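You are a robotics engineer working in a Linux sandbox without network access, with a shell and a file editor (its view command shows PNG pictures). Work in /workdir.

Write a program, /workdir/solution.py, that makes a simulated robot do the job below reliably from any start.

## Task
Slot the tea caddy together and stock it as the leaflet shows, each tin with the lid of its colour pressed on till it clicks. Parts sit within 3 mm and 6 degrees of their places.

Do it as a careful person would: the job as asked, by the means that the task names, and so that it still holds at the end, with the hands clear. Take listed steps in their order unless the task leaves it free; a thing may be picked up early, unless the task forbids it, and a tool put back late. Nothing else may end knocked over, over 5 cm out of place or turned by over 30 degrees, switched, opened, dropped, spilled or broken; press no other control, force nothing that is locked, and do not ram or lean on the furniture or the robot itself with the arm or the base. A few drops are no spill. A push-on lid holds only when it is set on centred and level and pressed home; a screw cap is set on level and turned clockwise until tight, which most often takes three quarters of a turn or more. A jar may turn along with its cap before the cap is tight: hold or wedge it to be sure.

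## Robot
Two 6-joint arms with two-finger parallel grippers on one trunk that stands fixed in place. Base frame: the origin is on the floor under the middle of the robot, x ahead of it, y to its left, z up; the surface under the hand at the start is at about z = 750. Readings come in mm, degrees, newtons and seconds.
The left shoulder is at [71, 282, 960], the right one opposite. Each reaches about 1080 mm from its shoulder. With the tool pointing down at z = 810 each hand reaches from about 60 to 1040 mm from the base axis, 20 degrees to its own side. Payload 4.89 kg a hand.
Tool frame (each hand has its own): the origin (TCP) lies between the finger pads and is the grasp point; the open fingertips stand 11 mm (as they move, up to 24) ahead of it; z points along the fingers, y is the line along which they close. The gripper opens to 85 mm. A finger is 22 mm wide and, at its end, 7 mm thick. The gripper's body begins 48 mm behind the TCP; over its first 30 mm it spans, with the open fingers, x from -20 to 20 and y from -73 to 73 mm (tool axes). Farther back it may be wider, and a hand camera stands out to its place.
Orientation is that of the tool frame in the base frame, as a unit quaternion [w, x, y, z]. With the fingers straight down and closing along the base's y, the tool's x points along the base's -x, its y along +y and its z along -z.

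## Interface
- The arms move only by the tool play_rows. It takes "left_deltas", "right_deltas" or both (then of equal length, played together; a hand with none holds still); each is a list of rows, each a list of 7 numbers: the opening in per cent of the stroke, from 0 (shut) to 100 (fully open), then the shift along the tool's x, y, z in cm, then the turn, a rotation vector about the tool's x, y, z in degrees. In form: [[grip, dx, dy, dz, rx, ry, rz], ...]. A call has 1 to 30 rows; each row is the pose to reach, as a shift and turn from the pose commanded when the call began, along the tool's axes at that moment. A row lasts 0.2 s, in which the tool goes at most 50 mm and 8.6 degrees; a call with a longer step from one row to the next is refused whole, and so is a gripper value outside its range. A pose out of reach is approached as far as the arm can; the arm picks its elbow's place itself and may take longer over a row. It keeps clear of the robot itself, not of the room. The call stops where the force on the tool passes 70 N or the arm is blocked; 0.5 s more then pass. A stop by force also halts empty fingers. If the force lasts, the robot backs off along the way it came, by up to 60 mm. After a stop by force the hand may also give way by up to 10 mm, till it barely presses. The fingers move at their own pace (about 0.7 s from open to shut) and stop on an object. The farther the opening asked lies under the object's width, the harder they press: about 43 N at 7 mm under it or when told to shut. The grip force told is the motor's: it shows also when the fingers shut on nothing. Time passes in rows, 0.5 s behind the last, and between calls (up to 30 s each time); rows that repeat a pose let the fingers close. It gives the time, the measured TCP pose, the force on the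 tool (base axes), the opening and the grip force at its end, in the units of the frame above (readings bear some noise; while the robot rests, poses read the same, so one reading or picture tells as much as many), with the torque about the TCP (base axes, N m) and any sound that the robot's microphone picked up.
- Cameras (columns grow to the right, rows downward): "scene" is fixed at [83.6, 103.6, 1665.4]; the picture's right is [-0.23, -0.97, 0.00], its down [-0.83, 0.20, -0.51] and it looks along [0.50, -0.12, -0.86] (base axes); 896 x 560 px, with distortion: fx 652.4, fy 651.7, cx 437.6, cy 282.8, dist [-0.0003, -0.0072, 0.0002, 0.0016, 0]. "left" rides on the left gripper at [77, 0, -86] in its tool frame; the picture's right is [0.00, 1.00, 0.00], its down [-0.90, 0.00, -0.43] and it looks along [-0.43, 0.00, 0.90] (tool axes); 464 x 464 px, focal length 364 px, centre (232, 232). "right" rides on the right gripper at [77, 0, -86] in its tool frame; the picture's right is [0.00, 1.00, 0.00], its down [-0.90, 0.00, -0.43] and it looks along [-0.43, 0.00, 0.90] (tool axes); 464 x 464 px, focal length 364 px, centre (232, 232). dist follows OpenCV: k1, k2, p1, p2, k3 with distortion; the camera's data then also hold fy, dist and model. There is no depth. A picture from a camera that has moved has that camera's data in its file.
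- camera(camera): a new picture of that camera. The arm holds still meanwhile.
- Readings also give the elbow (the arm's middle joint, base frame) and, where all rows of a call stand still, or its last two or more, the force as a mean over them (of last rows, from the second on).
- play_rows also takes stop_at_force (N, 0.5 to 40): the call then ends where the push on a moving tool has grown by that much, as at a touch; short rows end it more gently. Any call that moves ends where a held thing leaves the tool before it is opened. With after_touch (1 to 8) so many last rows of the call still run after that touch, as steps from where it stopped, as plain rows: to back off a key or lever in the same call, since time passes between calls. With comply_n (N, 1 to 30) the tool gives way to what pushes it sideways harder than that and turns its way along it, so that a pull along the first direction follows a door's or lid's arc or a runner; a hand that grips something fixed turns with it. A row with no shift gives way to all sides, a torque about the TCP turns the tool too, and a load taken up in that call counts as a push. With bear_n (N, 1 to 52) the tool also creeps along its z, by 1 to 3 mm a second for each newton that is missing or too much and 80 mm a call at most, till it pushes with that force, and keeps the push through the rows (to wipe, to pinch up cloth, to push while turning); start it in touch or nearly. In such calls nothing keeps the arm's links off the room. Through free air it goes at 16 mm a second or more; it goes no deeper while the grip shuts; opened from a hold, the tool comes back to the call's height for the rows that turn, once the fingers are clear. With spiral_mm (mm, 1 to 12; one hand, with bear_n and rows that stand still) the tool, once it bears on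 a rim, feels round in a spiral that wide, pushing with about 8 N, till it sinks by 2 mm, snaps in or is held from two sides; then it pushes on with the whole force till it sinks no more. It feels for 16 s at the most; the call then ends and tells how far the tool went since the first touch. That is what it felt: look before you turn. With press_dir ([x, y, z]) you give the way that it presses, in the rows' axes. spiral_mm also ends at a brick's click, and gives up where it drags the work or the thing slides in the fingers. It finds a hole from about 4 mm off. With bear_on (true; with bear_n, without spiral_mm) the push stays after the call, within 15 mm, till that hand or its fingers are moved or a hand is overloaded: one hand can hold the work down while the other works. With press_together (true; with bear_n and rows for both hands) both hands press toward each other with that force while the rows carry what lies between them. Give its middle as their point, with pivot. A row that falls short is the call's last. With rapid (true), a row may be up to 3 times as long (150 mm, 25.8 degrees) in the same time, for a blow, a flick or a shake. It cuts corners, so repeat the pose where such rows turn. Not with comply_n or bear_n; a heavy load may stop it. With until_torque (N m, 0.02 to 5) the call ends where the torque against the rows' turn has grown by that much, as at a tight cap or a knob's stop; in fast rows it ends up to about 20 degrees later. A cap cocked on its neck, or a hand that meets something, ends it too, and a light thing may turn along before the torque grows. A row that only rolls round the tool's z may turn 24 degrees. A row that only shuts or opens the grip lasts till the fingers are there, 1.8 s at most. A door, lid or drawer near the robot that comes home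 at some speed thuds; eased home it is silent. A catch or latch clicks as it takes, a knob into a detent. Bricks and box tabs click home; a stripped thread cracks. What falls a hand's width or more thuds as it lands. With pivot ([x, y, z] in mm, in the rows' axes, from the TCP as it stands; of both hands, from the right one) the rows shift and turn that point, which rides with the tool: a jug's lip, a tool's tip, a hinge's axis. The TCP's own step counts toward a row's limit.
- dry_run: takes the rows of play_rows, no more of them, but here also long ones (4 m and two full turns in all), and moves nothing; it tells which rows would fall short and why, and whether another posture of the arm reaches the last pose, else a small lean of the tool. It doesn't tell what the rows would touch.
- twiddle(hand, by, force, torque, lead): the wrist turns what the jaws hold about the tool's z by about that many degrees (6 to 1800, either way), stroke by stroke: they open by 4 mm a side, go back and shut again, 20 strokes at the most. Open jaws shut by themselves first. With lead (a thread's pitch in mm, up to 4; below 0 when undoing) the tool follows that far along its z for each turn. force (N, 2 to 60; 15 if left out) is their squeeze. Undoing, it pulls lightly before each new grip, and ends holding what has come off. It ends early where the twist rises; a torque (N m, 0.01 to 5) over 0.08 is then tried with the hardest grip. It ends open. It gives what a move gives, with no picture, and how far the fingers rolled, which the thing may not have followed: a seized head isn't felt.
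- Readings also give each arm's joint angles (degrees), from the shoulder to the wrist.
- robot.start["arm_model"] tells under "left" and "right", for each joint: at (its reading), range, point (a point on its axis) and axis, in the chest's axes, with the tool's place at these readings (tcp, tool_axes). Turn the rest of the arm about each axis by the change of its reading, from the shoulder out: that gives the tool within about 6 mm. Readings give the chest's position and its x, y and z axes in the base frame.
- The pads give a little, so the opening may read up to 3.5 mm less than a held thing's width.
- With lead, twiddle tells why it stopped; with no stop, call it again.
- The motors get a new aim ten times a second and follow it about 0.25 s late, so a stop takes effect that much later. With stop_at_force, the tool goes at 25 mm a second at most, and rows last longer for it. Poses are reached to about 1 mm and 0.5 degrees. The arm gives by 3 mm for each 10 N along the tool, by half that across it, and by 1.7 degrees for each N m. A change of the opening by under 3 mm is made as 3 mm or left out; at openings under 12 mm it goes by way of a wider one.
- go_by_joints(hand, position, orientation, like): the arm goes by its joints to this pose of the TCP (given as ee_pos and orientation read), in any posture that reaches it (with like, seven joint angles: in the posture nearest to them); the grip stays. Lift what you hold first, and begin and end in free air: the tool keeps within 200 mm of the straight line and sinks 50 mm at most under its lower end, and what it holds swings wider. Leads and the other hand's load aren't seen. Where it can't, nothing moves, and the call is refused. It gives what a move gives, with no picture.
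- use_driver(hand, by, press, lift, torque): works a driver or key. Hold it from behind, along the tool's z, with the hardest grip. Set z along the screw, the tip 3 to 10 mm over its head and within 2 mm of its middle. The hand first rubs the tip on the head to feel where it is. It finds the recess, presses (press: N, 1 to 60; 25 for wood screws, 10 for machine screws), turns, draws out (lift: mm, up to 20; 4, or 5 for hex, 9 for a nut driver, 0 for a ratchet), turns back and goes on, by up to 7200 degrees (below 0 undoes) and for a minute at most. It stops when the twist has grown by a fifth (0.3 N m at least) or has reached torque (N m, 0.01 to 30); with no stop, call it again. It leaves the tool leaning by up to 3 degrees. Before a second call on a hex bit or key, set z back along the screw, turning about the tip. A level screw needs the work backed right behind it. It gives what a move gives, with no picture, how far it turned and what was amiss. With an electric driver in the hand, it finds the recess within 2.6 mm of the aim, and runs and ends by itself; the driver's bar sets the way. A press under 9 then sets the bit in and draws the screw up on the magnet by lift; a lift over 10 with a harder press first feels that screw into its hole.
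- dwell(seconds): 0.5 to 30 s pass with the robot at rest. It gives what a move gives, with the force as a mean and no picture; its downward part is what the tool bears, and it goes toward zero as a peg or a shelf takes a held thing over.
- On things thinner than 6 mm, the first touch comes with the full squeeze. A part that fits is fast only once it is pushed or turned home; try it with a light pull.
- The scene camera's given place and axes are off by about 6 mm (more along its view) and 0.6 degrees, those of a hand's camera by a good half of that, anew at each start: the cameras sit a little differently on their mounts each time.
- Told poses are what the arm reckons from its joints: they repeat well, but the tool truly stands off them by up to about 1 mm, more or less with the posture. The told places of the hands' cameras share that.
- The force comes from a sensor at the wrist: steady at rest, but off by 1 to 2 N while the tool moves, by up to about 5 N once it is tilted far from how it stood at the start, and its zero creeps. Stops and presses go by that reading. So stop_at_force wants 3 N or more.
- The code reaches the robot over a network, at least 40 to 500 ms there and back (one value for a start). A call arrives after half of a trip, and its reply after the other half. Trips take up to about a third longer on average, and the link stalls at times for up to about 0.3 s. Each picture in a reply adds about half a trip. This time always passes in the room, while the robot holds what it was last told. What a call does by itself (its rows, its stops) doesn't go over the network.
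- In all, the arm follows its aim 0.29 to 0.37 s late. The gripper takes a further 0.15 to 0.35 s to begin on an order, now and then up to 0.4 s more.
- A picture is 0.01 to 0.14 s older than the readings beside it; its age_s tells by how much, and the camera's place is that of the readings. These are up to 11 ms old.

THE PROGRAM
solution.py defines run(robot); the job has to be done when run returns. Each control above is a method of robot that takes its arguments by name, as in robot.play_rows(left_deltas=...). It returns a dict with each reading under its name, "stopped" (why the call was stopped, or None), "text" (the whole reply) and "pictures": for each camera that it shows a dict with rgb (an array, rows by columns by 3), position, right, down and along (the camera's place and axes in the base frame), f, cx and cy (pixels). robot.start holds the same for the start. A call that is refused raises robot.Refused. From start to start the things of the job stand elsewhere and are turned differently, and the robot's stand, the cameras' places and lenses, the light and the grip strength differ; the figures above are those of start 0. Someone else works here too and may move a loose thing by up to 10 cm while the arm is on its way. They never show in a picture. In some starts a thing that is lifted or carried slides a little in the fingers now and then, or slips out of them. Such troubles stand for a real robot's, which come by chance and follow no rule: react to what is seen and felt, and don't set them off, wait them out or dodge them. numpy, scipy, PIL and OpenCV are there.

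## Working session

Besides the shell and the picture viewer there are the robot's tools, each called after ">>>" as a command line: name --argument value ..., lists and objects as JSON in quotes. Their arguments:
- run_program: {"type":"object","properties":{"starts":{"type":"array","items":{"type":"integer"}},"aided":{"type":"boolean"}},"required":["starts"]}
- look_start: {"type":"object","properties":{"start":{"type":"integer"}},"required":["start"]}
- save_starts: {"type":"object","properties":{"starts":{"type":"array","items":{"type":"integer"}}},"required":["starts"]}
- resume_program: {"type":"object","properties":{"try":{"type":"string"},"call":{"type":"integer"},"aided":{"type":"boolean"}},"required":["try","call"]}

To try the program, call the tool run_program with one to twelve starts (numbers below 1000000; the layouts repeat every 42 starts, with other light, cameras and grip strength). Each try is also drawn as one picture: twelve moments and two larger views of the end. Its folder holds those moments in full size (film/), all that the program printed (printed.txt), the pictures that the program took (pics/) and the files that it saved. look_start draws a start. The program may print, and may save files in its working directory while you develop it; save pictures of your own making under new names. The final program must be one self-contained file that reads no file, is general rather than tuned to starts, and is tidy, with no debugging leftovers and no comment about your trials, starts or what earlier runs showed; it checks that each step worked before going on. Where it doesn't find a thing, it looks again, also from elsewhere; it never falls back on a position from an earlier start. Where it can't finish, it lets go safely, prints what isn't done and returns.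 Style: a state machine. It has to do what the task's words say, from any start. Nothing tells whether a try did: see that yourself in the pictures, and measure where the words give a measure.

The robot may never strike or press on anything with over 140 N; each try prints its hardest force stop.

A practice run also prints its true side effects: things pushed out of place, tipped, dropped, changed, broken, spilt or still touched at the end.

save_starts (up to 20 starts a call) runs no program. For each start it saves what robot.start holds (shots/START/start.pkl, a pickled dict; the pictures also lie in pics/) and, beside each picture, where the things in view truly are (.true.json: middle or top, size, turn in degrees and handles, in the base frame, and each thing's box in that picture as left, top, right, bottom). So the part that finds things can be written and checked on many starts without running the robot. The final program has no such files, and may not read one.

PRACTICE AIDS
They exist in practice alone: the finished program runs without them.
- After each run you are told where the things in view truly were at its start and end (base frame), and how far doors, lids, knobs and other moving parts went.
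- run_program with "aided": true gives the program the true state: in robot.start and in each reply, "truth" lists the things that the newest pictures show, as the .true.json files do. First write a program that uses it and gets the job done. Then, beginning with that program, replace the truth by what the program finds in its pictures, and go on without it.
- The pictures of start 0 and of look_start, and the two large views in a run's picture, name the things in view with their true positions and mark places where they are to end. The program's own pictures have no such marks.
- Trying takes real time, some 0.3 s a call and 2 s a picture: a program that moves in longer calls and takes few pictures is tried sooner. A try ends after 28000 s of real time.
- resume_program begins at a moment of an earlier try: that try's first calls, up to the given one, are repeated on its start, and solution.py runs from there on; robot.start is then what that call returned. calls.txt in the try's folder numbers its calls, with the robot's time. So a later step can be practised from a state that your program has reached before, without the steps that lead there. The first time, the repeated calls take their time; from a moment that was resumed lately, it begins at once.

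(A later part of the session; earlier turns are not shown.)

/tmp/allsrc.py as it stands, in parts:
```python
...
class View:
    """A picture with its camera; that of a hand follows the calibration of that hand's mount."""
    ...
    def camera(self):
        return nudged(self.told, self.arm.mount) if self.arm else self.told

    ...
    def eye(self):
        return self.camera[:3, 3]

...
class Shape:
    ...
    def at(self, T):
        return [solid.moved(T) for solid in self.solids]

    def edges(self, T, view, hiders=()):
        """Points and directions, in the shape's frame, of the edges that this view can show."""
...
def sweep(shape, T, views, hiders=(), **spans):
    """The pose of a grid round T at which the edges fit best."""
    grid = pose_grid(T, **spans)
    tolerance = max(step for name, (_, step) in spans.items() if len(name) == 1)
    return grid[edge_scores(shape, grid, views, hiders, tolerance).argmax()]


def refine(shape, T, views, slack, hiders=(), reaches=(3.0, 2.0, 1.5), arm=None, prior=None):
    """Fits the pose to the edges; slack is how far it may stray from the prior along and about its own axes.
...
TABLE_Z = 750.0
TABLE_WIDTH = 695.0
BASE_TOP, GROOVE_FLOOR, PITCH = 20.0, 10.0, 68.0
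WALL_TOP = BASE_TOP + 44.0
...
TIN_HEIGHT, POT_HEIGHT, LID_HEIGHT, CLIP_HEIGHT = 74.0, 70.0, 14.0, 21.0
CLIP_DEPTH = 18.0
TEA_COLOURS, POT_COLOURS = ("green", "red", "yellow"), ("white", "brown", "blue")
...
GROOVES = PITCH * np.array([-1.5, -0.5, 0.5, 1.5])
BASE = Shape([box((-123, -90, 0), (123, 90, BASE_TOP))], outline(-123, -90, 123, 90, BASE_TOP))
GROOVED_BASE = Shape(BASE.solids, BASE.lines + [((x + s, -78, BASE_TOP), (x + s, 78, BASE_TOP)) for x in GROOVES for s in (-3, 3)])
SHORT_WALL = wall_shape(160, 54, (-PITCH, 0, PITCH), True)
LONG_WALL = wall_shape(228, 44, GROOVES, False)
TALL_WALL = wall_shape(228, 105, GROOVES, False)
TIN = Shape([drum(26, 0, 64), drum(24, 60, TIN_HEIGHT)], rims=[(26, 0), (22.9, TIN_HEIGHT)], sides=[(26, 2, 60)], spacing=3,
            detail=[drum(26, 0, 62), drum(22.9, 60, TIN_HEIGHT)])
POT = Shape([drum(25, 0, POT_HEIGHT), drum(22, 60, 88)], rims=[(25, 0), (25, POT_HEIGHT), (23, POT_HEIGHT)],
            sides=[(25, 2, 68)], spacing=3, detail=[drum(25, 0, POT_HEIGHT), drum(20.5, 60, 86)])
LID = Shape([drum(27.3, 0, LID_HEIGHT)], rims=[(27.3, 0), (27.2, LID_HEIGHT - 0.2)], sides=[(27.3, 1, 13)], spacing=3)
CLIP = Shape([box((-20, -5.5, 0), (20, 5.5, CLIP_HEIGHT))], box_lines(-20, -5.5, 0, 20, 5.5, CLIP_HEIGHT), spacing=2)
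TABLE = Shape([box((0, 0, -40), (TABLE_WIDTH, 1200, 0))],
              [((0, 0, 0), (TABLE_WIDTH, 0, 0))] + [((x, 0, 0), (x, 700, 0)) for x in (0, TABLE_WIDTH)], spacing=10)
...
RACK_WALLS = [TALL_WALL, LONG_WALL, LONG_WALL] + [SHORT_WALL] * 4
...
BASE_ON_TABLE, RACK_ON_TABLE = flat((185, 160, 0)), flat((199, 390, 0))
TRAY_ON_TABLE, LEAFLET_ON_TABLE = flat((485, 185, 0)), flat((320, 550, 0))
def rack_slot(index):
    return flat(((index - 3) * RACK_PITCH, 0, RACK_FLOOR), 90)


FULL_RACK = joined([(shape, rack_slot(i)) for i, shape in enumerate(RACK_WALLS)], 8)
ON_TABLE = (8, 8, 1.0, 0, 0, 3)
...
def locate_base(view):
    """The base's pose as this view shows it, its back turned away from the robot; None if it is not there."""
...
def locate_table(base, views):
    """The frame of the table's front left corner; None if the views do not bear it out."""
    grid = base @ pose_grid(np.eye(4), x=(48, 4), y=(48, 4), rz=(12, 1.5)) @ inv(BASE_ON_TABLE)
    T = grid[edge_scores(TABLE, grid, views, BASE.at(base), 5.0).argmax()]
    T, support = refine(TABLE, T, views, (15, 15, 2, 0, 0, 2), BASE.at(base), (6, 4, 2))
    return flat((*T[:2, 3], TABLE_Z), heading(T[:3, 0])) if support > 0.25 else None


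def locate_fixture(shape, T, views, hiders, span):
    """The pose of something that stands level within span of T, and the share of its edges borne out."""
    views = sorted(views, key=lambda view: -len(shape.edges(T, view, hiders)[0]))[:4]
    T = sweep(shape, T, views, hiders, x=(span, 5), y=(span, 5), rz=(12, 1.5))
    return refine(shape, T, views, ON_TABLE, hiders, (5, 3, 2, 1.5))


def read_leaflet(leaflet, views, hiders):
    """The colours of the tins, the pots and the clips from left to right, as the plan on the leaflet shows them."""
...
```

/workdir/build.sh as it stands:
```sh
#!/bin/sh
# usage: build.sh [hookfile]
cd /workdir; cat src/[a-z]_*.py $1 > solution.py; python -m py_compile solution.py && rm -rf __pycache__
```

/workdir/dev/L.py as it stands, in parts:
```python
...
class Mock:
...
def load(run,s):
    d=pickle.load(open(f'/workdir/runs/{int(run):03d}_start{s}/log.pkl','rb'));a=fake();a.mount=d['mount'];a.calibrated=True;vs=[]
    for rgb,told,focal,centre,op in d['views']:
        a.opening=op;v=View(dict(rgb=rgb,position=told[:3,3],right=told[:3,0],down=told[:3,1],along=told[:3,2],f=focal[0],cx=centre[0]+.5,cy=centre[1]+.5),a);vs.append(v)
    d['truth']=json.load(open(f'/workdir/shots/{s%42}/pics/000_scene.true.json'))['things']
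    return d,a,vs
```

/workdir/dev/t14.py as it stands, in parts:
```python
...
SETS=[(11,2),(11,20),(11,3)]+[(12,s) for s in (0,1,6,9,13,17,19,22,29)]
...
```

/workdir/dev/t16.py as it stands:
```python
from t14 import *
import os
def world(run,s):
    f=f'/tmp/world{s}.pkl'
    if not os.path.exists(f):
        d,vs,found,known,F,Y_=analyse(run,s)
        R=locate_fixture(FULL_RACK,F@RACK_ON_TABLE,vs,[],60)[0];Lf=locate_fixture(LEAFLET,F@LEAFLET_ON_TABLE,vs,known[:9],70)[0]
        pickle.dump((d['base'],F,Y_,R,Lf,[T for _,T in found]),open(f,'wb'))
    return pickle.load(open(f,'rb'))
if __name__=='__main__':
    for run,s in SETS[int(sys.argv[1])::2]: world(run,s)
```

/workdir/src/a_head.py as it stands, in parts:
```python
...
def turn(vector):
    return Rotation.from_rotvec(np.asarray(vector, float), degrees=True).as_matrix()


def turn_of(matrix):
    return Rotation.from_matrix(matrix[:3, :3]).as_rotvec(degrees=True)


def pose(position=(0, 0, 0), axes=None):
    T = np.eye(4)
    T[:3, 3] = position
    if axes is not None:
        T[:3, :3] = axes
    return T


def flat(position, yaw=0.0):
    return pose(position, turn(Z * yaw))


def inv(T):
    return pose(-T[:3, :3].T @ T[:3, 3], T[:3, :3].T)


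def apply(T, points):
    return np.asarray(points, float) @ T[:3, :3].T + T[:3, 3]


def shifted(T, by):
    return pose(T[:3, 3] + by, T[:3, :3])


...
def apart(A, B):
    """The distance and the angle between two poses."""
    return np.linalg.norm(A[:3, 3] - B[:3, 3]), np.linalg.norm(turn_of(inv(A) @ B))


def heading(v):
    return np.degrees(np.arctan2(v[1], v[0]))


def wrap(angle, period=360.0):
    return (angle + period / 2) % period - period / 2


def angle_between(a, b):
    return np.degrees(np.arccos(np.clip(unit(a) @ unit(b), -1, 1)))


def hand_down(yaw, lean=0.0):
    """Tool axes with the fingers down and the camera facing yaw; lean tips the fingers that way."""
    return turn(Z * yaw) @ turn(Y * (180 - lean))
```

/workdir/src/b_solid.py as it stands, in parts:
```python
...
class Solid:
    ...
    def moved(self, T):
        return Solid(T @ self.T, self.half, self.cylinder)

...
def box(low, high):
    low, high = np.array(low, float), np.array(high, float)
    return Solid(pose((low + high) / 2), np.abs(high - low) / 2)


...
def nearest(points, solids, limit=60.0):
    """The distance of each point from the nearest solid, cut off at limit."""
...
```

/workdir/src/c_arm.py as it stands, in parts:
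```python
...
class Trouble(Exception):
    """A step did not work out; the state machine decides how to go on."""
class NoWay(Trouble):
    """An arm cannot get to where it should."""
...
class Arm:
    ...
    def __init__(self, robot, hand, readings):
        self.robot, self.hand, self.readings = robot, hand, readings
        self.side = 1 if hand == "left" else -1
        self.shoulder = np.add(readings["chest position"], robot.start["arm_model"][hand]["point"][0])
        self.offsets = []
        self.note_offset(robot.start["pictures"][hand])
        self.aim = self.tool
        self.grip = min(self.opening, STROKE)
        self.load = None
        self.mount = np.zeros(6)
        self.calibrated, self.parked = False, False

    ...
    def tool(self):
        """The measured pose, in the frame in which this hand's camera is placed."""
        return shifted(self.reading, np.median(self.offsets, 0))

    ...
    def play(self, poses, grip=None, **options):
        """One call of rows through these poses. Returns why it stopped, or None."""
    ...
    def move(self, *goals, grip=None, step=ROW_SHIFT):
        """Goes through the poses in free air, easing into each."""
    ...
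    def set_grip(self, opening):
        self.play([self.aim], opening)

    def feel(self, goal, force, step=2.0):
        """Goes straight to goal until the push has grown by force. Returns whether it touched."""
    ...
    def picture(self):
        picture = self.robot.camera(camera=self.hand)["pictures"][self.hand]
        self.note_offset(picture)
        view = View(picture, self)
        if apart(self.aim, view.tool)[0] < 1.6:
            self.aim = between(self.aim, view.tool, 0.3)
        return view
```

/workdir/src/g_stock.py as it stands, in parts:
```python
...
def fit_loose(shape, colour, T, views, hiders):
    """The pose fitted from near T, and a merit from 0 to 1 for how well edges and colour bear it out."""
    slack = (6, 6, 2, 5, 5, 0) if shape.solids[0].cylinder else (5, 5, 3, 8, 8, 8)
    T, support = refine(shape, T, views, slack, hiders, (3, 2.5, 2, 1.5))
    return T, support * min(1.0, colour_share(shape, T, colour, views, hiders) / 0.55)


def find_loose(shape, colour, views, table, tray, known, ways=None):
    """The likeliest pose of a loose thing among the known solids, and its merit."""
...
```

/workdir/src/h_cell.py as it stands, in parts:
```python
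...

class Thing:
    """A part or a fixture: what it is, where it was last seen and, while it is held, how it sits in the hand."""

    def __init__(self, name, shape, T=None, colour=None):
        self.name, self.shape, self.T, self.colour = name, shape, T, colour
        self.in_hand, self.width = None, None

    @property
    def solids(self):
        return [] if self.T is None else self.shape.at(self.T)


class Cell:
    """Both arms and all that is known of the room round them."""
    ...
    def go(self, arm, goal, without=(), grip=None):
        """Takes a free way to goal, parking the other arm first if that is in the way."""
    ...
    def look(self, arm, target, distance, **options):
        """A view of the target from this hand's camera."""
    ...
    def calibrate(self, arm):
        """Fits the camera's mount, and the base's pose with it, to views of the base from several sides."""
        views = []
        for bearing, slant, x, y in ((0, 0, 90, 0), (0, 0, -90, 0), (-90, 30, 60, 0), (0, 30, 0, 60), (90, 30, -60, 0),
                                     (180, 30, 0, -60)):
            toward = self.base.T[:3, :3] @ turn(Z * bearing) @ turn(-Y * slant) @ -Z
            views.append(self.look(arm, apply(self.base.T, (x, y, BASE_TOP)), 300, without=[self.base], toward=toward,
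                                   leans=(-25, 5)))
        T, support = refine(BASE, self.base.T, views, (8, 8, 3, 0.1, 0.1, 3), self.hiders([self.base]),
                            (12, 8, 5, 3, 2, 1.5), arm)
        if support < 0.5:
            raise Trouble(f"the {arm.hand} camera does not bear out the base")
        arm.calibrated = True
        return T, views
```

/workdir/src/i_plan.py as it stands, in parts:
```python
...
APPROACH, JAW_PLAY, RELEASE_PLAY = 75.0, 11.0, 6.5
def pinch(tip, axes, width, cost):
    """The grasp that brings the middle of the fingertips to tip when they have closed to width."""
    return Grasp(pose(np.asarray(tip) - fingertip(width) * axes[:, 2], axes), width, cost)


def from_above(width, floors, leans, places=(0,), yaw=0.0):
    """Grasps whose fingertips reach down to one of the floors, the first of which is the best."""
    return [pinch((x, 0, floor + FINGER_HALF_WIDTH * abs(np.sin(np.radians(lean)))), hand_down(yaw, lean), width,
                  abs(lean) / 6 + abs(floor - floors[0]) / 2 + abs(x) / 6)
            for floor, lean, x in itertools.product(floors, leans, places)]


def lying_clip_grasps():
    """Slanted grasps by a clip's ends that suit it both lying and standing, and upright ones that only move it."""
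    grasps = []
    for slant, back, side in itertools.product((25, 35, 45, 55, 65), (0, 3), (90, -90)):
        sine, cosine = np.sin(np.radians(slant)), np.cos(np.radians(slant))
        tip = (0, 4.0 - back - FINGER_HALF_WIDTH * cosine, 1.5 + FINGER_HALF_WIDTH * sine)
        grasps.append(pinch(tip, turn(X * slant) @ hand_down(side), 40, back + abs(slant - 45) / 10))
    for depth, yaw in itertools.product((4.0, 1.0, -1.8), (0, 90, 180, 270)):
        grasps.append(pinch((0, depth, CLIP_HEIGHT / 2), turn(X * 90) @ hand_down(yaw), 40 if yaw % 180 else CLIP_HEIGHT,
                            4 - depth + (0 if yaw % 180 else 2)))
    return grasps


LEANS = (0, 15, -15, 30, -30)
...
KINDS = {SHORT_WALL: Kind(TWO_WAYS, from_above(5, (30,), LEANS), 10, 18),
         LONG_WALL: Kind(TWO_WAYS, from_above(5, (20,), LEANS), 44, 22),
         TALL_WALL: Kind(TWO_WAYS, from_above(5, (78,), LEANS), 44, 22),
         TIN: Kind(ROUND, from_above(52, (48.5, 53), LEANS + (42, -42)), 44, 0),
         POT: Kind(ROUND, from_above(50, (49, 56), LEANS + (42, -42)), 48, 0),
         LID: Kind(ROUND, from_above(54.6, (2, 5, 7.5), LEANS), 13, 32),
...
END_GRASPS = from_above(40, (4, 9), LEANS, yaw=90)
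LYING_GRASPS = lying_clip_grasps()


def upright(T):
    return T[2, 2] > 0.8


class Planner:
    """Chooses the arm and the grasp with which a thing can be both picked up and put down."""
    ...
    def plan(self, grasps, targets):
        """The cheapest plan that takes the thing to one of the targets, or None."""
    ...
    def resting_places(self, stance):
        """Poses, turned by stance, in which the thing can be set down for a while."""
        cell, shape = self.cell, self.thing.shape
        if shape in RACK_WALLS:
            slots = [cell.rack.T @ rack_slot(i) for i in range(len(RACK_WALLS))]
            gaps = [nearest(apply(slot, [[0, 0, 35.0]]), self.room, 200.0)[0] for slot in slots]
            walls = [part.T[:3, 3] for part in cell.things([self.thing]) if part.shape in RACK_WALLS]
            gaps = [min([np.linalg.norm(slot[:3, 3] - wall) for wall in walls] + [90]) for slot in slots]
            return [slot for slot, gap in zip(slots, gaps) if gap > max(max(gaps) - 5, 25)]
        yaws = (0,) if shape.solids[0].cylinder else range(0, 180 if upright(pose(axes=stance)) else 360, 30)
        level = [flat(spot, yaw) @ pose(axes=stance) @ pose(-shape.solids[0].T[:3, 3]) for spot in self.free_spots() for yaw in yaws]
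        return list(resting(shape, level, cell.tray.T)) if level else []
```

```bash
cd /workdir; python - <<'E'
s=open('src/i_plan.py').read()
s=s.replace("            gaps = [nearest(apply(slot, [[0, 0, 35.0]]), self.room, 200.0)[0] for slot in slots]\n","")
s=s.replace('''def lying_clip_grasps():
    """Slanted grasps by a clip's ends that suit it both lying and standing, and upright ones that only move it."""
''','''def slanted_clip_grasps():
    """Grasps by a clip's ends that keep clear of the table both while it lies and when it stands."""
''').replace('''    for depth, yaw in itertools.product((4.0, 1.0, -1.8), (0, 90, 180, 270)):
        grasps.append(pinch((0, depth, CLIP_HEIGHT / 2), turn(X * 90) @ hand_down(yaw), 40 if yaw % 180 else CLIP_HEIGHT,
                            4 - depth + (0 if yaw % 180 else 2)))
''','').replace('''LYING_GRASPS = lying_clip_grasps()
''','''SLANTED_GRASPS = slanted_clip_grasps()
LYING_GRASPS = [pinch((0, depth, CLIP_HEIGHT / 2), turn(X * 90) @ hand_down(yaw), 40 if yaw % 180 else CLIP_HEIGHT, 4 - depth)
                for depth in (3.5, 1.0, -1.8) for yaw in (90, 270, 0, 180)]
''')
s+='''
    def stopover(self):
        """A plan that sets the thing down where it is easier to take, upright if that can be done; or None."""
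        stands = self.resting_places(np.eye(3))
        if not stands:
            return None
        if self.thing.shape is not CLIP:
            return self.plan(self.kind.grasps, stands)
        if upright(self.thing.T):
            return self.plan(self.kind.grasps + END_GRASPS, stands)
        return self.plan(SLANTED_GRASPS, stands) or self.plan(LYING_GRASPS, self.resting_places(turn(X * 90)))
'''
open('src/i_plan.py','w').write(s)

s=open('src/c_arm.py').read()
s=s.replace('''        self.offsets = []
''','''        self.offsets, self.shift = [], np.zeros(3)
''').replace('''        """The measured pose, in the frame in which this hand's camera is placed."""
        return shifted(self.reading, np.median(self.offsets, 0))''','''        """The measured pose, in the frame in which the cameras' pictures are read."""
        return shifted(self.reading, np.median(self.offsets, 0) + self.shift)''')
s=s.replace("view = View(picture, self)","view = View({**picture, \"position\": picture[\"position\"] + self.shift}, self)")
open('src/c_arm.py','w').write(s)

s=open('src/h_cell.py').read()
s=s.replace('''        self.in_hand, self.width = None, None
''','''        self.in_hand, self.width = None, None
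''')
s=s.replace('''        arm.calibrated = True
        return T, views
''','''        if self.other(arm).calibrated:
            shift = self.base.T[:3, 3] - T[:3, 3]
            arm.shift, arm.aim = arm.shift + shift, shifted(arm.aim, shift)
        else:
            self.base.T = T
        arm.calibrated = True
        return views

    def follow_base(self, views, hiders=()):
        """Notes where the base stands now; what sits in it goes along. Returns whether the views show it there."""
        hiders = self.hiders([self.base]) + list(hiders)
        if sum(len(BASE.edges(self.base.T, view, hiders)[0]) for view in views) < 25:
            return True
        T, support = refine(BASE, self.base.T, views, (0.4, 0.4, 0, 0, 0, 0.15), hiders, (4, 2.5, 1.5))
        if support > 0.5:
            self.move_base(T)
        return support > 0.5

    def move_base(self, T):
        for part in self.parts:
            if part.T is not None and BASE.solids[0].distance(apply(inv(self.base.T), part.T[:3, 3]) * (1, 1, 0)) < 0.1:
                part.T = T @ inv(self.base.T) @ part.T
        self.base.T = T

    def fit(self, thing, views):
        """The pose of a thing near where it is thought to be, and how well the views bear it out."""
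        hiders = self.hiders([thing])
        found = fit_loose(thing.shape, thing.colour, thing.T, views, hiders)
        if found[1] < SURE:
            T = sweep(thing.shape, thing.T, views, hiders, x=(6, 1.5), y=(6, 1.5), z=(4.5, 1.5))
            found = max(found, fit_loose(thing.shape, thing.colour, T, views, hiders), key=lambda pair: pair[1])
        return found

    def inspect(self, arm, thing, unlike=()):
        """A close and slanted view of a thing; of a flat one, from the side of a face."""
        solid = thing.solids[0]
        middle, across = solid.T[:3, 3], solid.T[:3, 1] if upright(solid.T) else solid.T[:3, 2]
        across = across * np.sign(across @ (middle - (unlike[-1].eye if unlike else arm.shoulder))) * (-1 if unlike else 1)
        toward = None if solid.cylinder else 0.5 * across - Z
        distance = 190 + solid.half.max()
        for scale in (1.0, 1.5):
            try:
                return self.look(arm, middle + 0.5 * solid.half[2] * Z, distance * scale, without=[thing], toward=toward,
                                 unlike=unlike, size=0.6 * min(solid.half[0], 25))
            except NoWay:
                continue
        raise NoWay(f"the {thing.name} cannot be looked at")
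''')
s=s.replace('''class Thing:''','''SURE, SEEN = 0.68, 0.45


def upright(T):
    return T[2, 2] > 0.8


class Thing:''')
open('src/h_cell.py','w').write(s)
s=open('src/i_plan.py').read()
s=s.replace('''def upright(T):
    return T[2, 2] > 0.8


''','')
open('src/i_plan.py','w').write(s)
s=open('src/g_stock.py').read()
s=s.replace('''    slack = (6, 6, 2, 5, 5, 0) if shape.solids[0].cylinder else (5, 5, 3, 8, 8, 8)
''','''    slack = (6, 6, 2, 5, 5, 0) if shape.solids[0].cylinder else (5, 5, 3, 8, 8, 8) if shape is CLIP else (3, 2, 2, 2, 1, 1)
''')
open('src/g_stock.py','w').write(s)
E
cat > src/z_job.py <<'E'

# ---------------------------------------------------------------- the job

# Where on the table the survey looks, and along which line of sight.
SURVEY = [(400, 70, (0.1, 0, -1)), (610, 80, (0.4, 0, -1)), (570, 300, (0.4, 0.1, -1)), (440, 260, (0, 0, -1)),
          (540, 430, (0.35, 0.45, -1)), (380, 500, (0, 0.7, -1)), (200, 400, (0, 0.1, -1)), (200, 400, (0.5, 0.2, -1))]
WALL_NAMES = {SHORT_WALL: "short wall", LONG_WALL: "long wall", TALL_WALL: "tall wall"}
LID_SEAT = 62.0


class Step:
    """One part of the leaflet: a thing and its place on another."""

    def __init__(self, thing, on, place):
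        self.thing, self.on, self.place = thing, on, place
        self.done, self.tries = False, 0

    @property
    def goal(self):
        return self.on.T @ self.place

    def error(self):
        """How far the thing's middle is off its place, along the place's axes, and by what angle it is turned."""
        shape, offset = self.thing.shape, inv(self.goal) @ self.thing.T
        middle = shape.solids[0].T[:3, 3]
        yaw = 0.0 if shape.solids[0].cylinder else wrap(heading(offset[:3, 0]), 180)
        return apply(offset, middle) - middle, np.hypot(angle_between(offset[:3, 2], Z), yaw)


class Job:
    """The state machine: each state is a method that returns the next one."""

    def __init__(self, robot):
        self.cell = Cell(robot)
        self.views, self.steps = [], []
        self.step = self.thing = self.plan = self.target = None
        self.arm = self.cell.left

    def find_caddy(self):
        cell, arm = self.cell, self.cell.left
        below = arm.tool[:3, 3] * (0.8, 0.5, 0) + TABLE_Z * Z
        hint = locate_base(View(cell.robot.camera(camera="scene")["pictures"]["scene"]))
        places = ([] if hint is None else [hint[:3, 3]]) + [below + (0, y, 0) for y in (0, -200, 200, 400)]
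        for place in places:
            views = [cell.look(arm, place, 480, toward=-Z)]
            base = locate_base(views[0])
            if base is None:
                continue
            views.append(cell.look(arm, apply(base, (-40, -20, 0)), 480, toward=-Z, unlike=views, spread=15))
            base, _ = refine(GROOVED_BASE, base, views, ON_TABLE, reaches=(6, 3, 2))
            table = locate_table(base, views)
            if table is not None:
                cell.base.T, cell.table.T, self.views = base, table, views
                cell.unexplored = [box((0, 0, 0), (TABLE_WIDTH, 1200, 120)).moved(table),
                                   box((0, 490, 0), (TABLE_WIDTH - 130, 1200, 275)).moved(table)]
                return self.calibrate
        raise Trouble("the base is not to be seen")

    def calibrate(self):
        self.views += self.cell.calibrate(self.cell.left)
        return self.survey

    def survey(self):
        cell, table = self.cell, self.cell.table.T
        for u, v, toward in SURVEY:
            self.views.append(cell.look(cell.left, apply(table, (u, v, 20)), 370, toward=table[:3, :3] @ toward))
        return self.map_fixtures

    def map_fixtures(self):
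        cell, views = self.cell, self.views
        table, _ = refine(TABLE, cell.table.T, views, (5, 5, 0.5, 0, 0, 1), cell.hiders(), (4, 2))
        rack, support = locate_fixture(FULL_RACK, table @ RACK_ON_TABLE, views, cell.hiders(), 60)
        height = (rack[2, 3] + cell.base.T[2, 3]) / 2
        cell.table.T, cell.rack.T = flat((*table[:2, 3], height), heading(table[:3, 0])), rack
        cell.parts = [Thing(WALL_NAMES[shape], shape, rack @ rack_slot(i), "wood") for i, shape in enumerate(RACK_WALLS)]
        for thing, start, span in ((cell.tray, TRAY_ON_TABLE, 40), (cell.leaflet, LEAFLET_ON_TABLE, 70)):
            T, support = locate_fixture(thing.shape, cell.table.T @ start, views, cell.hiders(), span)
            thing.T = flat((*T[:2, 3], height), heading(T[:3, 0]))
        return self.list_steps

    def list_steps(self):
        cell = self.cell
        teas, pots = read_leaflet(cell.leaflet.T, self.views, cell.hiders([cell.leaflet]))
        tall, *walls = cell.parts
        tins = [Thing(f"{colour} tin", TIN, colour=colour) for colour in teas]
        lids = [Thing(f"{colour} lid", LID, colour=colour) for colour in teas]
        clips = [Thing(f"{colour} name clip", CLIP, colour=colour) for colour in pots]
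        pots = [Thing(f"{colour} pot", POT, colour=colour) for colour in pots]
        cell.parts += lids + tins + pots + clips
        columns = (-PITCH, 0, PITCH)
        places = ([(wall, flat((x, 0, GROOVE_FLOOR), 90)) for wall, x in zip(walls[:1:-1], GROOVES)]
                  + [(wall, flat((0, y, BASE_TOP))) for wall, y in zip((walls[1], walls[0], tall), columns)]
                  + [(clip, flat((x, -PITCH, WALL_TOP - CLIP_DEPTH))) for clip, x in zip(clips, columns)]
                  + [(tin, flat((x, PITCH / 2, BASE_TOP))) for tin, x in zip(tins, columns)])
        self.steps = ([Step(thing, cell.base, place) for thing, place in places]
                      + [Step(lid, tin, pose(LID_SEAT * Z)) for lid, tin in zip(lids, tins)]
                      + [Step(pot, cell.base, flat((x, -PITCH / 2, BASE_TOP))) for pot, x in zip(pots, columns)])
        return self.find_stock

    def find_stock(self):
        cell = self.cell
        for thing in cell.parts:
            if thing.T is None:
                T, merit = find_loose(thing.shape, thing.colour, self.views, cell.table.T, cell.tray.T, cell.hiders([cell.tray]))
                thing.T = T if merit > SEEN else None
        cell.unexplored = []
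        return self.next_step

    def next_step(self):
        self.step = next((step for step in self.steps if not step.done), None)
        if self.step is None:
            return None
        self.thing = self.step.thing
        return self.sight

    def sight(self):
        cell, thing = self.cell, self.thing
        self.views = [cell.inspect(cell.left, thing)]
        T, merit = cell.fit(thing, self.views)
        print('  sight', thing.name, round(merit, 2), np.round(apart(T, thing.T), 1))
        if merit < SEEN:
            raise Trouble("lost")
        thing.T = T
        return self.choose

    def choose(self):
        cell, thing, step = self.cell, self.thing, self.step
        planner = Planner(cell, thing)
        self.plan = planner.plan(KINDS[thing.shape].grasps, [step.goal]) if thing is step.thing else None
        self.final = self.plan is not None
        self.plan = self.plan or planner.stopover()
        if self.plan:
            self.arm, thing.T = self.plan.arm, thing.T @ self.plan.turn
            self.target = inv(step.on.T) @ self.plan.target if self.final else self.plan.target
            if not self.arm.calibrated:
                cell.calibrate(self.arm)
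            return self.pick
        placed = [step.thing for step in self.steps if step.done]
        others = [part for part in cell.parts if part.T is not None and part is not thing and part not in placed]
        for other in sorted(others, key=lambda part: np.linalg.norm(part.T[:3, 3] - thing.T[:3, 3]))[:4]:
            if Planner(cell, thing, [other]).stopover():
                self.thing = other
                return self.sight
        raise Trouble("no grasp")

    def pick(self):
        cell, arm, thing, grasp = self.cell, self.arm, self.thing, self.plan.grasp
        cell.go(arm, thing.T @ grasp.tool @ pose(-APPROACH * Z), grip=grasp.width + JAW_PLAY)
        view = arm.picture()
        T, merit = cell.fit(thing, [v for v in self.views if v.arm is arm] + [view])
        print('  pick', arm.hand, round(merit, 2), np.round(apart(T, thing.T), 1), 'cost', round(self.plan.cost, 1), 'lean', round(angle_between(arm.aim[:3, 2], -Z)))
        thing.T = T
        tool = T @ grasp.tool
        arm.move(tool @ pose(-40 * Z), tool, step=20)
        arm.set_grip(0)
        print('  grip', arm.opening, arm.force)
        thing.in_hand, thing.width, arm.load = inv(arm.aim) @ T, grasp.width, thing
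        arm.move(shifted(arm.aim, APPROACH * Z), step=20)
        return self.place

    def destination(self):
        return self.step.on.T @ self.target if self.final else self.target

    def place(self):
        cell, arm, thing, kind = self.cell, self.arm, self.thing, KINDS[self.thing.shape]
        cell.go(arm, shifted(self.destination() @ inv(thing.in_hand), (kind.entry + 45) * Z))
        view = arm.picture()
        T, support = refine(thing.shape, view.tool @ thing.in_hand, [view], (2, 2, 2, 2, 2, 0.3), reaches=(5, 3, 2))
        print('  held', round(support, 2), (inv(view.tool) @ T)[:3, 3].round(1) - thing.in_hand[:3, 3].round(1), turn_of(inv(view.tool) @ T @ inv(thing.in_hand)).round(1))
        before = cell.base.T
        print('  base', cell.follow_base([view], thing.shape.at(T)), np.round(apart(before, cell.base.T), 2))
        seat = self.destination() @ inv(thing.in_hand)
        arm.move(shifted(seat, (kind.entry + 4) * Z), step=20)
        touched = arm.feel(shifted(seat, 5 * Z), 7, 4.0) or arm.feel(shifted(seat, -5 * Z), 6, 1.5)
        short = arm.tool[2, 3] - seat[2, 3]
        print('  touch', touched, round(short, 1), arm.force, cell.readings.get('sound'))
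        if short > 3 and thing.shape in RACK_WALLS:
            arm.play([arm.aim] * 2, bear_n=10, spiral_mm=2.5)
            print('  spiral', cell.readings['text'][:300], round(arm.tool[2, 3] - seat[2, 3], 1))
        if self.final and kind.push:
            arm.feel(shifted(arm.aim, -(max(arm.tool[2, 3] - seat[2, 3], 0) + 14) * Z), kind.push, 1.5)
            print('  push', round(arm.tool[2, 3] - seat[2, 3], 1), arm.force, cell.readings.get('sound'), cell.readings['text'][-200:] if thing.shape is LID else '')
        thing.T, thing.in_hand, arm.load = arm.tool @ thing.in_hand, None, None
        arm.set_grip(thing.width + RELEASE_PLAY)
        arm.move(shifted(arm.aim, (kind.entry + 45) * Z), step=20)
        return self.check

    def check(self):
        cell, thing = self.cell, self.thing
        views = [cell.inspect(self.arm, thing)]
        cell.follow_base(views)
        T, merit = cell.fit(thing, views)
        print('  check', round(merit, 2), np.round(apart(T, thing.T), 1))
        thing.T = T
        if self.final:
            print('  error', *[np.round(e, 1) for e in self.step.error()])
            self.step.done = True
        return self.next_step


def run(robot):
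    job = Job(robot)
    state = job.find_caddy
    while state:
        state = state()
E
cat > dev/hook.py <<'E'

# ======== development only
import pickle, time, traceback, os, io
SHAPES = {k: v for k, v in globals().items() if isinstance(v, Shape)}
CLASSES = {c.__name__: c for c in (Job, Step, Cell, Thing, Arm, View, Solid, Grasp, Plan)}
View.__getstate__ = lambda self: {**{k: v for k, v in self.__dict__.items() if k not in ('clear', 'smooth', 'hsv', 'standout')}, 'maps': {}}
class Saver(pickle.Pickler):
    def persistent_id(self, o):
        if isinstance(o, Shape): return next(k for k, v in SHAPES.items() if v is o)
        if isinstance(o, type) and CLASSES.get(o.__name__) is o: return o.__name__
        if o is ROBOT: return 'robot'
class Loader(pickle.Unpickler):
    def persistent_load(self, k): return ROBOT if k == 'robot' else SHAPES.get(k) or CLASSES[k]
class Counter:
    def __init__(self, robot): self.robot, self.start, self.Refused, self.n, self.pics = robot, robot.start, robot.Refused, 0, 0
    def __getattr__(self, name):
        def call(**kw):
            self.n += 1; self.pics += name == 'camera'
            return getattr(self.robot, name)(**kw)
        return call
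RESUME = None
def run(robot):
    global ROBOT
    ROBOT = Counter(robot)
    if RESUME:
        job, name, ROBOT.n = Loader(open(RESUME, 'rb')).load(); state = getattr(job, name)
    else:
        job = Job(ROBOT); job.cell.readings.pop('pictures', None); state = job.find_caddy
    try:
        while state:
            name = state.__name__
            if name in SAVE_AT:
                job.cell.readings.pop('pictures', None)
                Saver(open(f'state_{ROBOT.n:03d}_{name}.pkl', 'wb')).dump((job, name, ROBOT.n))
            if name == 'sight': print(f'{name} call {ROBOT.n} pic {ROBOT.pics} t {job.cell.readings["clock"]:.0f}')
            state = job.advance(state) if hasattr(job, 'advance') else state()
    except Exception:
        print(traceback.format_exc()[-900:])
SAVE_AT = ('map_fixtures', 'sight', 'choose', 'place', 'check')
E
./build.sh dev/hook.py
cat > dev/t17.py <<'E'
from t16 import *
def setup(run,s):
    B,F,Y_,R,Lf,Ts=world(run,s);m=Mock(s);j=Job(m);c=j.cell
    c.base.T,c.table.T,c.tray.T,c.rack.T,c.leaflet.T=B,F,flat((*Y_[:2,3],F[2,3]),heading(Y_[:3,0])),R,Lf;c.unexplored=[];c.left.calibrated=True
    c.parts=[Thing(WALL_NAMES[sh],sh,R@rack_slot(i),'wood') for i,sh in enumerate(RACK_WALLS)]
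    globals()['read_leaflet']=0;import L;L.read_leaflet=lambda *a:(TEA_COLOURS,POT_COLOURS)
    j.list_steps()
    for p,k in zip(c.parts[7:],(0,1,2,3,4,5,8,7,6,11,10,9)): p.T=Ts[k] if k<len(Ts) else None
    return m,j,c
for run,s in SETS:
    if str(s) not in sys.argv[1:]: continue
    m,j,c=setup(run,s);c.calibrate=lambda arm:setattr(arm,'calibrated',True);out=[];t0=time.time()
    for st in j.steps:
        j.step=st;n=0
        while not st.done and n<5:
            n+=1;j.thing=st.thing
            try:
                c.inspect(c.left,j.thing)
                r=j.choose()
                if r.__name__=='sight': r=j.choose()
                th,p,a=j.thing,j.plan,j.arm;k=KINDS[th.shape]
                c.go(a,th.T@p.grasp.tool@pose(-APPROACH*Z),grip=p.grasp.width+JAW_PLAY);a.move(th.T@p.grasp.tool,grip=p.grasp.width)
                lean=angle_between(a.aim[:3,2],-Z)
                th.in_hand,th.width,a.load=inv(p.grasp.tool),p.grasp.width,th;a.move(shifted(a.aim,APPROACH*Z))
                c.go(a,shifted(j.destination()@p.grasp.tool,(k.entry+45)*Z));th.T=j.destination();th.in_hand=a.load=None;a.set_grip(p.grasp.width+RELEASE_PLAY)
                c.inspect(a,th);st.done=j.final
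                out.append(f"{th.name.split()[0][:2]}{th.name.split()[-1][:2]}{'' if j.final else '*'}{'R' if a is c.right else ''}:{p.cost:.0f}"+(f"/{lean:.0f}" if lean>5 else ''))
            except Trouble as e:
                out.append(f'[{st.thing.name}: {e}]');a.load=None;st.thing.in_hand=None;st.thing.T=st.goal;break
    print(s,' '.join(out),round(time.time()-t0),m.calls,round(m.r['clock']),flush=True)
E
cd dev; python t17.py 2 20 3 0 1 6 > /tmp/a 2>&1 & python t17.py 9 13 17 19 22 29 > /tmp/b 2>&1; wait; cat /tmp/a /tmp/b
```

```text
2 shwa:5 shwa:5 shwa:5 shwa:5 lowa:7 tawa*:5 lowa:5 tawa:5 whcl:6 brcl:7/5 blcl:11/16 grti:4 reti:10/30 yeti:10/31 grli:10/10 reli:10/17 yeli:9/15 whpo:8/20 brpo:5 blpo:5 44 147 346
20 shwa*:5 shwa*:5 shwa*:5 shwa*:5 shwa*:5 shwa:5 shwa:5 shwa:5 lowa:7 tawa*:5 lowa:7 tawa:5 whcl:6/8 brcl:6 blcl:8 grti:7/15 reti:10/29 yeti:10/30 grli:13/30 reli:9/16 yeli:9/23 whpo:4 brpo:5/9 blpo:5 46 175 398
3 shwa:5 shwa:5 shwa:5 shwa:5 lowa:7 tawa*:5 lowa:5 tawa:5 whcl*R:16/16 whcl*:6 whcl*:6 whcl*:6 whcl*:6 brcl:7 reti*:11/42 blclR:12/31 grti:4 reti:10/30 yeti:12/43 grli:9/16 reli:9/14 yeli:11/31 whpo:4 brpo:5 blpo:5 59 186 428
0 shwa:5 shwa:5 shwa:5 shwa:5 lowa:7 tawa*:5 lowa:5 tawa:5 whcl*:7/39 whcl:6 brcl:8/8 blcl:5 grti:4 reti:11/24 yeti:10/30 grli:11/31 reli:9/15 yeli:18/15 whpo:4 brpo:10/30 blpo:5 32 157 377
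1 shwa:5 shwa:5 shwa:5 shwa:5 lowa:7 tawa*:5 lowa:5 tawa:5 whcl:10/16 brcl:10/31 blcl:7 grti:4 reti:10/30 yeti:10/30 grli:9 reli:9/15 yeliR:19/25 whpo:4 brpo:10/30 blpo:12/42 30 153 398
6 shwa:5 shwa:5 shwa:5 shwa:5 lowa:7 tawa*:5 lowa:5 tawa:5 whcl:10 brcl:10/15 blclR:15/16 grtiR:7 reti:10/30 yeti:10/30 grli:11/30 reliR:12/16 yeli:9/15 whpoR:14/42 brpo:5 blpo:12/42 29 157 418
9 shwa:5 shwa:5 shwa:5 shwa:5 lowa:7 tawa*:5 lowa:5 tawa:5 whcl*:9/25 whcl:6 brcl:7 blcl:7 grti:5 retiR:19/30 yeti:11/30 grliR:11/10 reli:10/15 yeli:9/15 whpo:7/15 brpo:7/15 blpo:5 47 159 403
13 shwa:5 shwa:5 shwa:5 shwa:5 lowa:7 tawa*:5 lowa:5 tawa:5 whcl*:7/40 whcl:5 brcl:7 blclR:17/17 grti:4 reti:10/30 yeti:10/30 grliR:13/31 reli:9/15 yeli:9/15 whpoR:9/15 brpo:8/15 blpo:5 54 158 397
17 shwa:5 shwa:5 shwa:5 shwa:5 lowa:7 tawa*:5 lowa:5 tawa:5 whcl:7 brcl:10/16 blcl:7 grti:7/15 reti:10/30 yeti:10/30 grli:11/31 reli:10/15 yeli:14/36 whpo:12/42 brpoR:18/22 blpoR:12/30 33 152 388
19 shwa:5 shwa:5 shwa:5 shwa:5 lowa:7 tawa*:5 lowa:5 tawa:5 whcl*R:16/43 whcl:6 [brown name clip: no grasp] blcl:8 grtiR:7 reti:10/30 yeti:10/30 grliR:11/17 reliR:12/17 yeli:9/14 whpoR:14/29 brpoR:12/30 blpo:7/15 38 163 454
22 shwa:5 shwa:5 shwa:5 shwa:5 lowa:7 tawa*:5 lowa:5 tawa:5 whcl:6 brcl*R:18/32 brcl:6 blclR:9 grtiR:7 reti:11/30 yeti:10/30 grliR:12/16 reliR:12/16 yeliR:14/32 whpoR:10/15 brpo:5 blpoR:7 32 176 515
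29 shwa:5 shwa:5 shwa:5 shwa:5 lowa:7 tawa*:5 lowa:5 tawa:5 whcl:13/32 brcl:5 blclR:14 grtiR:7 retiR:13/31 yeti:10/30 blpo*R:7 grliR:13/32 reli:9/16 yeli:10/15 whpo:4 brpoR:12/15 blpo:5 34 165 435
```

```bash
cd /workdir; python - <<'E'
s=open('src/i_plan.py').read()
s=s.replace("from_above(52, (48.5, 53), LEANS + (42, -42))","from_above(52, (48.5, 53), LEANS + (42, -42)) + [g._replace(cost=1) for g in from_above(48, (65,), (0,))]")
open('src/i_plan.py','w').write(s)
E
./build.sh dev/hook.py
```

```text
(no output)
```

>>> run_program --starts '[0]'

```text
start 0: the program ran to its end; ended at 741 s after 391 calls; force stops 0; side effects: none; picture: runs/013_start0/film.png
truly, at the start (base frame, mm): caddy base middle [447.0, 103.0, 760.0], turned -50.0 degrees; short wall middle [643.0, 262.0, 785.0], turned 45.0 degrees; short wall middle [668.0, 238.0, 785.0], turned 45.0 degrees; short wall middle [692.0, 214.0, 785.0], turned 45.0 degrees; short wall middle [716.0, 189.0, 785.0], turned 45.0 degrees; long wall middle [619.0, 286.0, 780.0], turned 45.0 degrees; long wall middle [595.0, 310.0, 780.0], turned 45.0 degrees; tall wall middle [571.0, 334.0, 810.0], turned 45.0 degrees; green tea tin middle [714.0, -70.0, 793.0], turned -44.0 degrees; red tea tin middle [828.0, -173.0, 790.0], turned -58.0 degrees; yellow tea tin middle [653.0, -11.0, 793.0], turned -44.0 degrees; white pot middle [901.0, 123.0, 794.0], turned 40.0 degrees; white name clip middle [572.0, -199.0, 755.0], turned -84.0 degrees; brown pot middle [725.0, -303.0, 794.0], turned -48.0 degrees; brown name clip middle [870.0, -28.0, 764.0], turned 27.0 degrees; blue pot middle [649.0, -141.0, 800.0], turned 117.0 degrees
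truly, at the end (base frame, mm): caddy base middle [447.0, 103.0, 760.0], turned -50.0 degrees; short wall middle [512.0, 25.0, 787.0], turned 40.0 degrees; short wall middle [469.0, 77.0, 787.0], turned 40.0 degrees; short wall middle [425.0, 129.0, 787.0], turned 40.0 degrees; short wall middle [382.0, 182.0, 787.0], turned 40.0 degrees; long wall middle [395.0, 59.0, 792.0], turned 130.0 degrees; long wall middle [447.0, 103.0, 792.0], turned 129.0 degrees; tall wall middle [499.0, 147.0, 822.0], turned 130.0 degrees; green tea tin middle [430.0, 176.0, 807.0], turned -48.0 degrees; red tea tin middle [473.0, 123.0, 807.0], turned 28.0 degrees; yellow tea tin middle [517.0, 72.0, 807.0], turned -79.0 degrees; white pot middle [377.0, 135.0, 814.0], turned 34.0 degrees; white name clip middle [350.0, 113.0, 807.0], turned -50.0 degrees; brown pot middle [421.0, 81.0, 814.0], turned 37.0 degrees; brown name clip middle [394.0, 60.0, 807.0], turned -50.0 degrees; blue pot middle [464.0, 28.0, 814.0], turned 127.0 degrees
[1.8 0.2]
  error [ 0.1 -0.4  2.7] 0.1
sight call 291 pic 78 t 552
  sight green lid 0.97 [1.9 1.4]
  pick left 0.97 [0.8 0.2] cost 10.0 lean 31
  grip 54.7 [ 0.2 -0.8  1.5]
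  held 0.91 [ 0.2 -0.3 -0.3] [ 0.   1.4 -0. ]
  base True [0. 0.]
  touch True 3.1 [-0.3 -0.3 -0.8] None
  push -6.6 [-2.3  1.7 19.6] None 1, 1322.0]
left joints allow a turn about the tool's z of: [220.0, -120.0]
chest position: [-0.2, -0.3, 959.9]
chest axes: [[1.0, 0.0, 0.0003], [0.0, 1.0, 0.0001], [-0.0003, -0.0001, 1.0]]
heard: snap
  check 0.92 [8.4 0.4]
  error [-0.4 -0.6  1.9] 0.5
sight call 308 pic 82 t 585
  sight red lid 0.94 [0.2 0.7]
  pick left 0.99 [0.1 0.2] cost 9.9 lean 15
  grip 54.7 [-0.3 -0.3 -0.5]
  held 0.92 [-0.4 -0.1 -0.7] [-0.6 -0.3  0.2]
  base True [0. 0.]
  touch True 2.0 [-0.3 -0.4  1.8] None
  push -7.1 [-0.9 -0.1 19.3] None .1, 1322.0]
left joints allow a turn about the tool's z of: [270.0, -70.0]
chest position: [-0.2, -0.3, 959.9]
chest axes: [[1.0, 0.0, 0.0003], [0.0, 1.0, 0.0001], [-0.0003, -0.0001, 1.0]]
heard: snap
  check 0.81 [7.9 2. ]
  error [ 0.2 -0.3  0.7] 1.9
sight call 325 pic 86 t 617
  sight yellow lid 0.81 [1.  1.1]
  pick left 0.89 [0.4 0.3] cost 11.0 lean 0
  grip 54.5 [ 0.  -0.3  0.3]
  held 0.96 [ 0.8 -0.1  0.2] [-0.4  0.3  0. ]
  base True [0.22 0.01]
  touch True 3.4 [-0.6 -0.6  1.8] None
  push 1.9 [ 0.2 -0.2  2. ] None .0, 0.0], [0.0, 0.0, 1.0]]
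heard: snap
stopped in row 12 (left hand): the force on the tool changed by as much as was asked; the commanded pose now lies on the row's line, as far along as the tool got
  check 0.92 [1.4 1.1]
  error [-0.1 -0.1  2.7] 0.8
sight call 342 pic 90 t 649
  sight white pot 0.95 [0.6 0.1]
  pick left 0.96 [0.3 0.1] cost 4.2 lean 0
  grip 49.9 [-0.1 -0.8  0.5]
  held 0.98 [-0.4 -0.  -0.8] [-0.2 -0.5  0. ]
  base True [1.24 0.02]
  touch True 0.8 [-0.1 -0.7  0.3] None
  check 0.7 [1.4 0.4]
  error [-0.4 -0.2  1.2] 0.7
sight call 358 pic 94 t 679
  sight brown pot 0.95 [0.1 0.4]
  pick left 0.94 [0.6 0.1] cost 9.9 lean 30
  grip 49.9 [-1.3 -1.3 -1.1]
  held 0.78 [-0.5 -0.1  0.9] [ 0.   0.3 -0. ]
  base True [0.22 0.01]
  touch True 0.3 [ 1.   0.2 -0.4] None
  check 0.9 [1.8 1.4]
  error [ 0.9 -0.8  0.5] 1.3
sight call 375 pic 98 t 712
  sight blue pot 0.93 [2.4 0.4]
  pick left 0.94 [1.1 0.5] cost 5.7 lean 0
  grip 49.7 [-0.5 -0.5  0.7]
  held 0.99 [ 1.  -0.1 -1.7] [-0.2 -0.3  0. ]
  base True [0.33 0.01]
  touch True -0.6 [-0.5 -0.6  0.7] None
  check 0.9 [2.7 1.8]
  error [ 0.3 -1.2  0.5] 1.9
```

```bash
cat /workdir/runs/013_start0/printed.txt | head -150 | cut -c1-330
```

```text
sight call 34 pic 17 t 51
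  sight short wall 0.89 [0.4 0.2]
  pick left 0.93 [0.5 0.4] cost 4.6 lean 0
  grip 4.8 [-0.7  0.1  0.1]
  held 0.87 [-0.2 -0.9  0.4] [ 0.9 -0.2 -0. ]
  base True [0.31 0.02]
  touch True 0.3 [-0.5 -0.2  1.3] None
  push 0.2 [-0.3  0.   1.4] None 
  check 0.87 [0.5 0.3]
  error [-0.4 -0.1  0.3] 0.1
sight call 51 pic 21 t 91
  sight short wall 0.85 [0.3 0.1]
  pick left 0.9 [0.4 0.4] cost 4.6 lean 0
  grip 4.8 [-0.6  0.   0.4]
  held 0.82 [ 0.4 -1.2  0.2] [0.9 0.  0.1]
  base True [0.36 0.03]
  touch True 0.2 [-0.4  0.   1.4] None
  push 0.1 [-0.3 -0.4  2.2] None 
  check 0.87 [0.7 0.8]
  error [ 0.  -0.4  0.3] 0.4
sight call 68 pic 25 t 121
  sight short wall 0.82 [0.3 0.2]
  pick left 0.88 [0.5 0.5] cost 4.6 lean 0
  grip 4.8 [-0.4  0.3  0.2]
  held 0.89 [-0.2 -1.1 -0.3] [ 0.9 -0.4  0.1]
  base True [0.32 0.05]
  touch True -0.5 [-0.7 -0.1  0.8] None
  push -0.6 [-0.9 -0.2  1.3] None 
  check 0.9 [0.5 0.2]
  error [ 0.6 -0.3 -0.1] 0.4
sight call 85 pic 29 t 151
  sight short wall 0.91 [0.4 0.2]
  pick left 0.94 [0.5 0.6] cost 4.6 lean 0
  grip 4.8 [-0.1 -0.9  0.4]
  held 0.83 [ 0.3 -1.1  0.3] [ 0.9 -0.1  0.1]
  base True [0.09 0.  ]
  touch True 0.0 [0.1 0.2 0.9] None
  push 0.0 [0.1 0.5 0.6] None 
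  check 0.91 [0.5 0.4]
  error [ 0.1 -0.4  0.3] 0.4
sight call 102 pic 33 t 181
  sight long wall 0.94 [0.4 0.2]
  pick left 0.97 [0.5 0.7] cost 7.7 lean 0
  grip 4.8 [-0.3 -0.8  0.1]
  held 1.0 [ 0.  -0.9 -0.2] [0.9 0.  0.1]
  base True [0.16 0.04]
  touch True 0.5 [-0.2 -0.5  0.7] None
  push 0.5 [ 0.1 -0.3  1.3] None 
  check 0.96 [0.5 0.4]
  error [ 1.  -0.1  0.4] 0.4
sight call 119 pic 37 t 216
  sight long wall 0.92 [0.4 0.1]
sight call 121 pic 38 t 220
  sight tall wall 0.96 [0.8 0.1]
  pick left 0.96 [0.5 0.2] cost 4.6 lean 0
  grip 4.8 [0.1 0.  0. ]
  held 0.9 [-0.  -0.1 -0.6] [-0.1  0.5  0.1]
  base True [0. 0.]
  touch True 0.9 [0.3 0.4 0.8] None
  check 0.85 [1.  0.2]
sight call 137 pic 42 t 249
  sight long wall 0.95 [0.4 0.2]
  pick left 0.97 [0.2 0.4] cost 5.3 lean 0
  grip 4.8 [0.5 0.2 0. ]
  held 0.96 [-0.  -0.7  0.2] [0.8 0.2 0. ]
  base True [0.12 0.04]
  touch True 0.8 [0.  0.4 0.3] None
  push 0.7 [-0.2  0.3  1.3] None 
  check 0.95 [1.5 0.5]
  error [1.7 0.1 0.3] 0.6
sight call 154 pic 46 t 280
  sight tall wall 0.94 [0.3 0.2]
  pick left 0.96 [0.7 0.3] cost 5.2 lean 0
  grip 4.8 [-1.1 -0.2 -0.2]
  held 0.91 [ 0.  -0.   0.6] [-0.   0.5 -0. ]
  base True [0.3  0.04]
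  touch True 0.4 [-0.5 -0.5 -1.1] None
  push 0.3 [-2.   0.5  4.1] None 
  check 0.94 [0.6 0.4]
  error [1.1 0.3 0.4] 0.3
sight call 171 pic 50 t 314
  sight white name clip 1.0 [2.9 8.2]
  pick left 0.96 [2.6 0.8] cost 7.3 lean 47
  grip 40.0 [-0.4 -0.3 -1.6]
  held 0.97 [-1.4  0.   0.8] [0.6 0.8 0.8]
  base True [0. 0.]
  touch True 1.1 [0.3 0.7 1.9] None
  check 1.0 [0.7 0.3]
sight call 188 pic 54 t 348
  sight white name clip 1.0 [0.5 0.7]
  pick left 0.94 [1.  1.9] cost 5.7 lean 0
  grip 10.8 [ 0.1 -0.4  0. ]
  held 0.84 [0.9 0.  0.5] [-0.4  2.6 -0. ]
  base True [0.39 0.01]
  touch True 2.0 [ 0.3 -0.7  0.6] None
  push 1.8 [ 0.2 -0.3  1.2] None 
  check 1.0 [1.4 0.6]
  error [ 0.5 -0.2  1.8] 0.5
sight call 206 pic 58 t 383
  sight brown name clip 0.95 [0.8 0.9]
  pick left 0.87 [0.2 0.4] cost 8.4 lean 8
  grip 10.8 [-1.1 -0.3 -0.6]
  held 0.71 [ 0.4 -0.2  0. ] [ 0.1  0.4 -0. ]
  base True [0.07 0.  ]
  touch True 0.6 [-0.6 -0.3  0.6] None
  push 0.6 [-1.6 -0.6  1.2] None 
  check 0.86 [1.1 0.7]
  error [ 0.6  0.7 -0.1] 0.3
sight call 225 pic 62 t 426
  sight blue name clip 0.99 [1.3 0.9]
  pick left 0.96 [0.8 0.6] cost 5.7 lean 0
  grip 10.8 [-0.7  0.3  0.1]
  held 0.9 [ 0.7  0.  -0.6] [-0.1  1.5 -0. ]
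  base True [0.02 0.  ]
  touch True -0.0 [-1.  -0.2  0.7] None
  push -0.1 [-0.9 -0.1  1.8] None 
  check 1.0 [2.5 0.8]
  error [-0.7 -0.7  1.4] 0.8
sight call 242 pic 66 t 459
  sight green tin 0.96 [0.4 0.5]
  pick left 0.97 [0.2 0.1] cost 4.3 lean 0
  grip 52.0 [-0.8  0.  -0.1]
  held 0.82 [ 0.2 -0.2  0.9] [-0.1  0.2  0. ]
  base True [0.65 0.01]
  touch True 1.6 [-0.3 -0.2  0.8] None
  check 0.49 [2.  0.4]
  error [ 0.6 -1.3  3.1] 0.2
sight call 258 pic 70 t 488
  sight red tin 0.88 [1.3 0.1]
  pick left 0.89 [0.3 0.1] cost 10.5 lean 23
  grip 52.0 [-0.3 -0.2 -0.8]
  held 0.82 [-0.5  0.7  0.6] [-0.8 -0.4  0.5]
  base True [0. 0.]
  touch True 0.3 [ 0.8  0.7 -1.2] None
  check 0.78 [3.3 1.2]
  error [ 0.9 -1.2  2.5] 1.1
sight call 275 pic 74 t 522
  sight yellow tin 0.88 [0.4 0.6]
  pick left 0.89 [0.2 0.1] cost 7.0 lean 0
  grip 47.6 [ 0.1 -0.2  0. ]
  held 0.88 [-0.3 -0.   0.8] [-0.1 -0.2  0. ]
  base True [0.01 0.01]
  touch True 1.3 [-0.1  0.1  0.9] None
  check 0.88 [1.8 0.2]
  error [ 0.1 -0.4  2.7] 0.1
sight call 291 pic 78 t 552
  sight green lid 0.97 [1.9 1.4]
  pick left 0.97 [0.8 0.2] cost 10.0 lean 31
  grip 54.7 [ 0.2 -0.8  1.5]
  held 0.91 [ 0.2 -0.3 -0.3] [ 0.   1.4 -0. ]
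```

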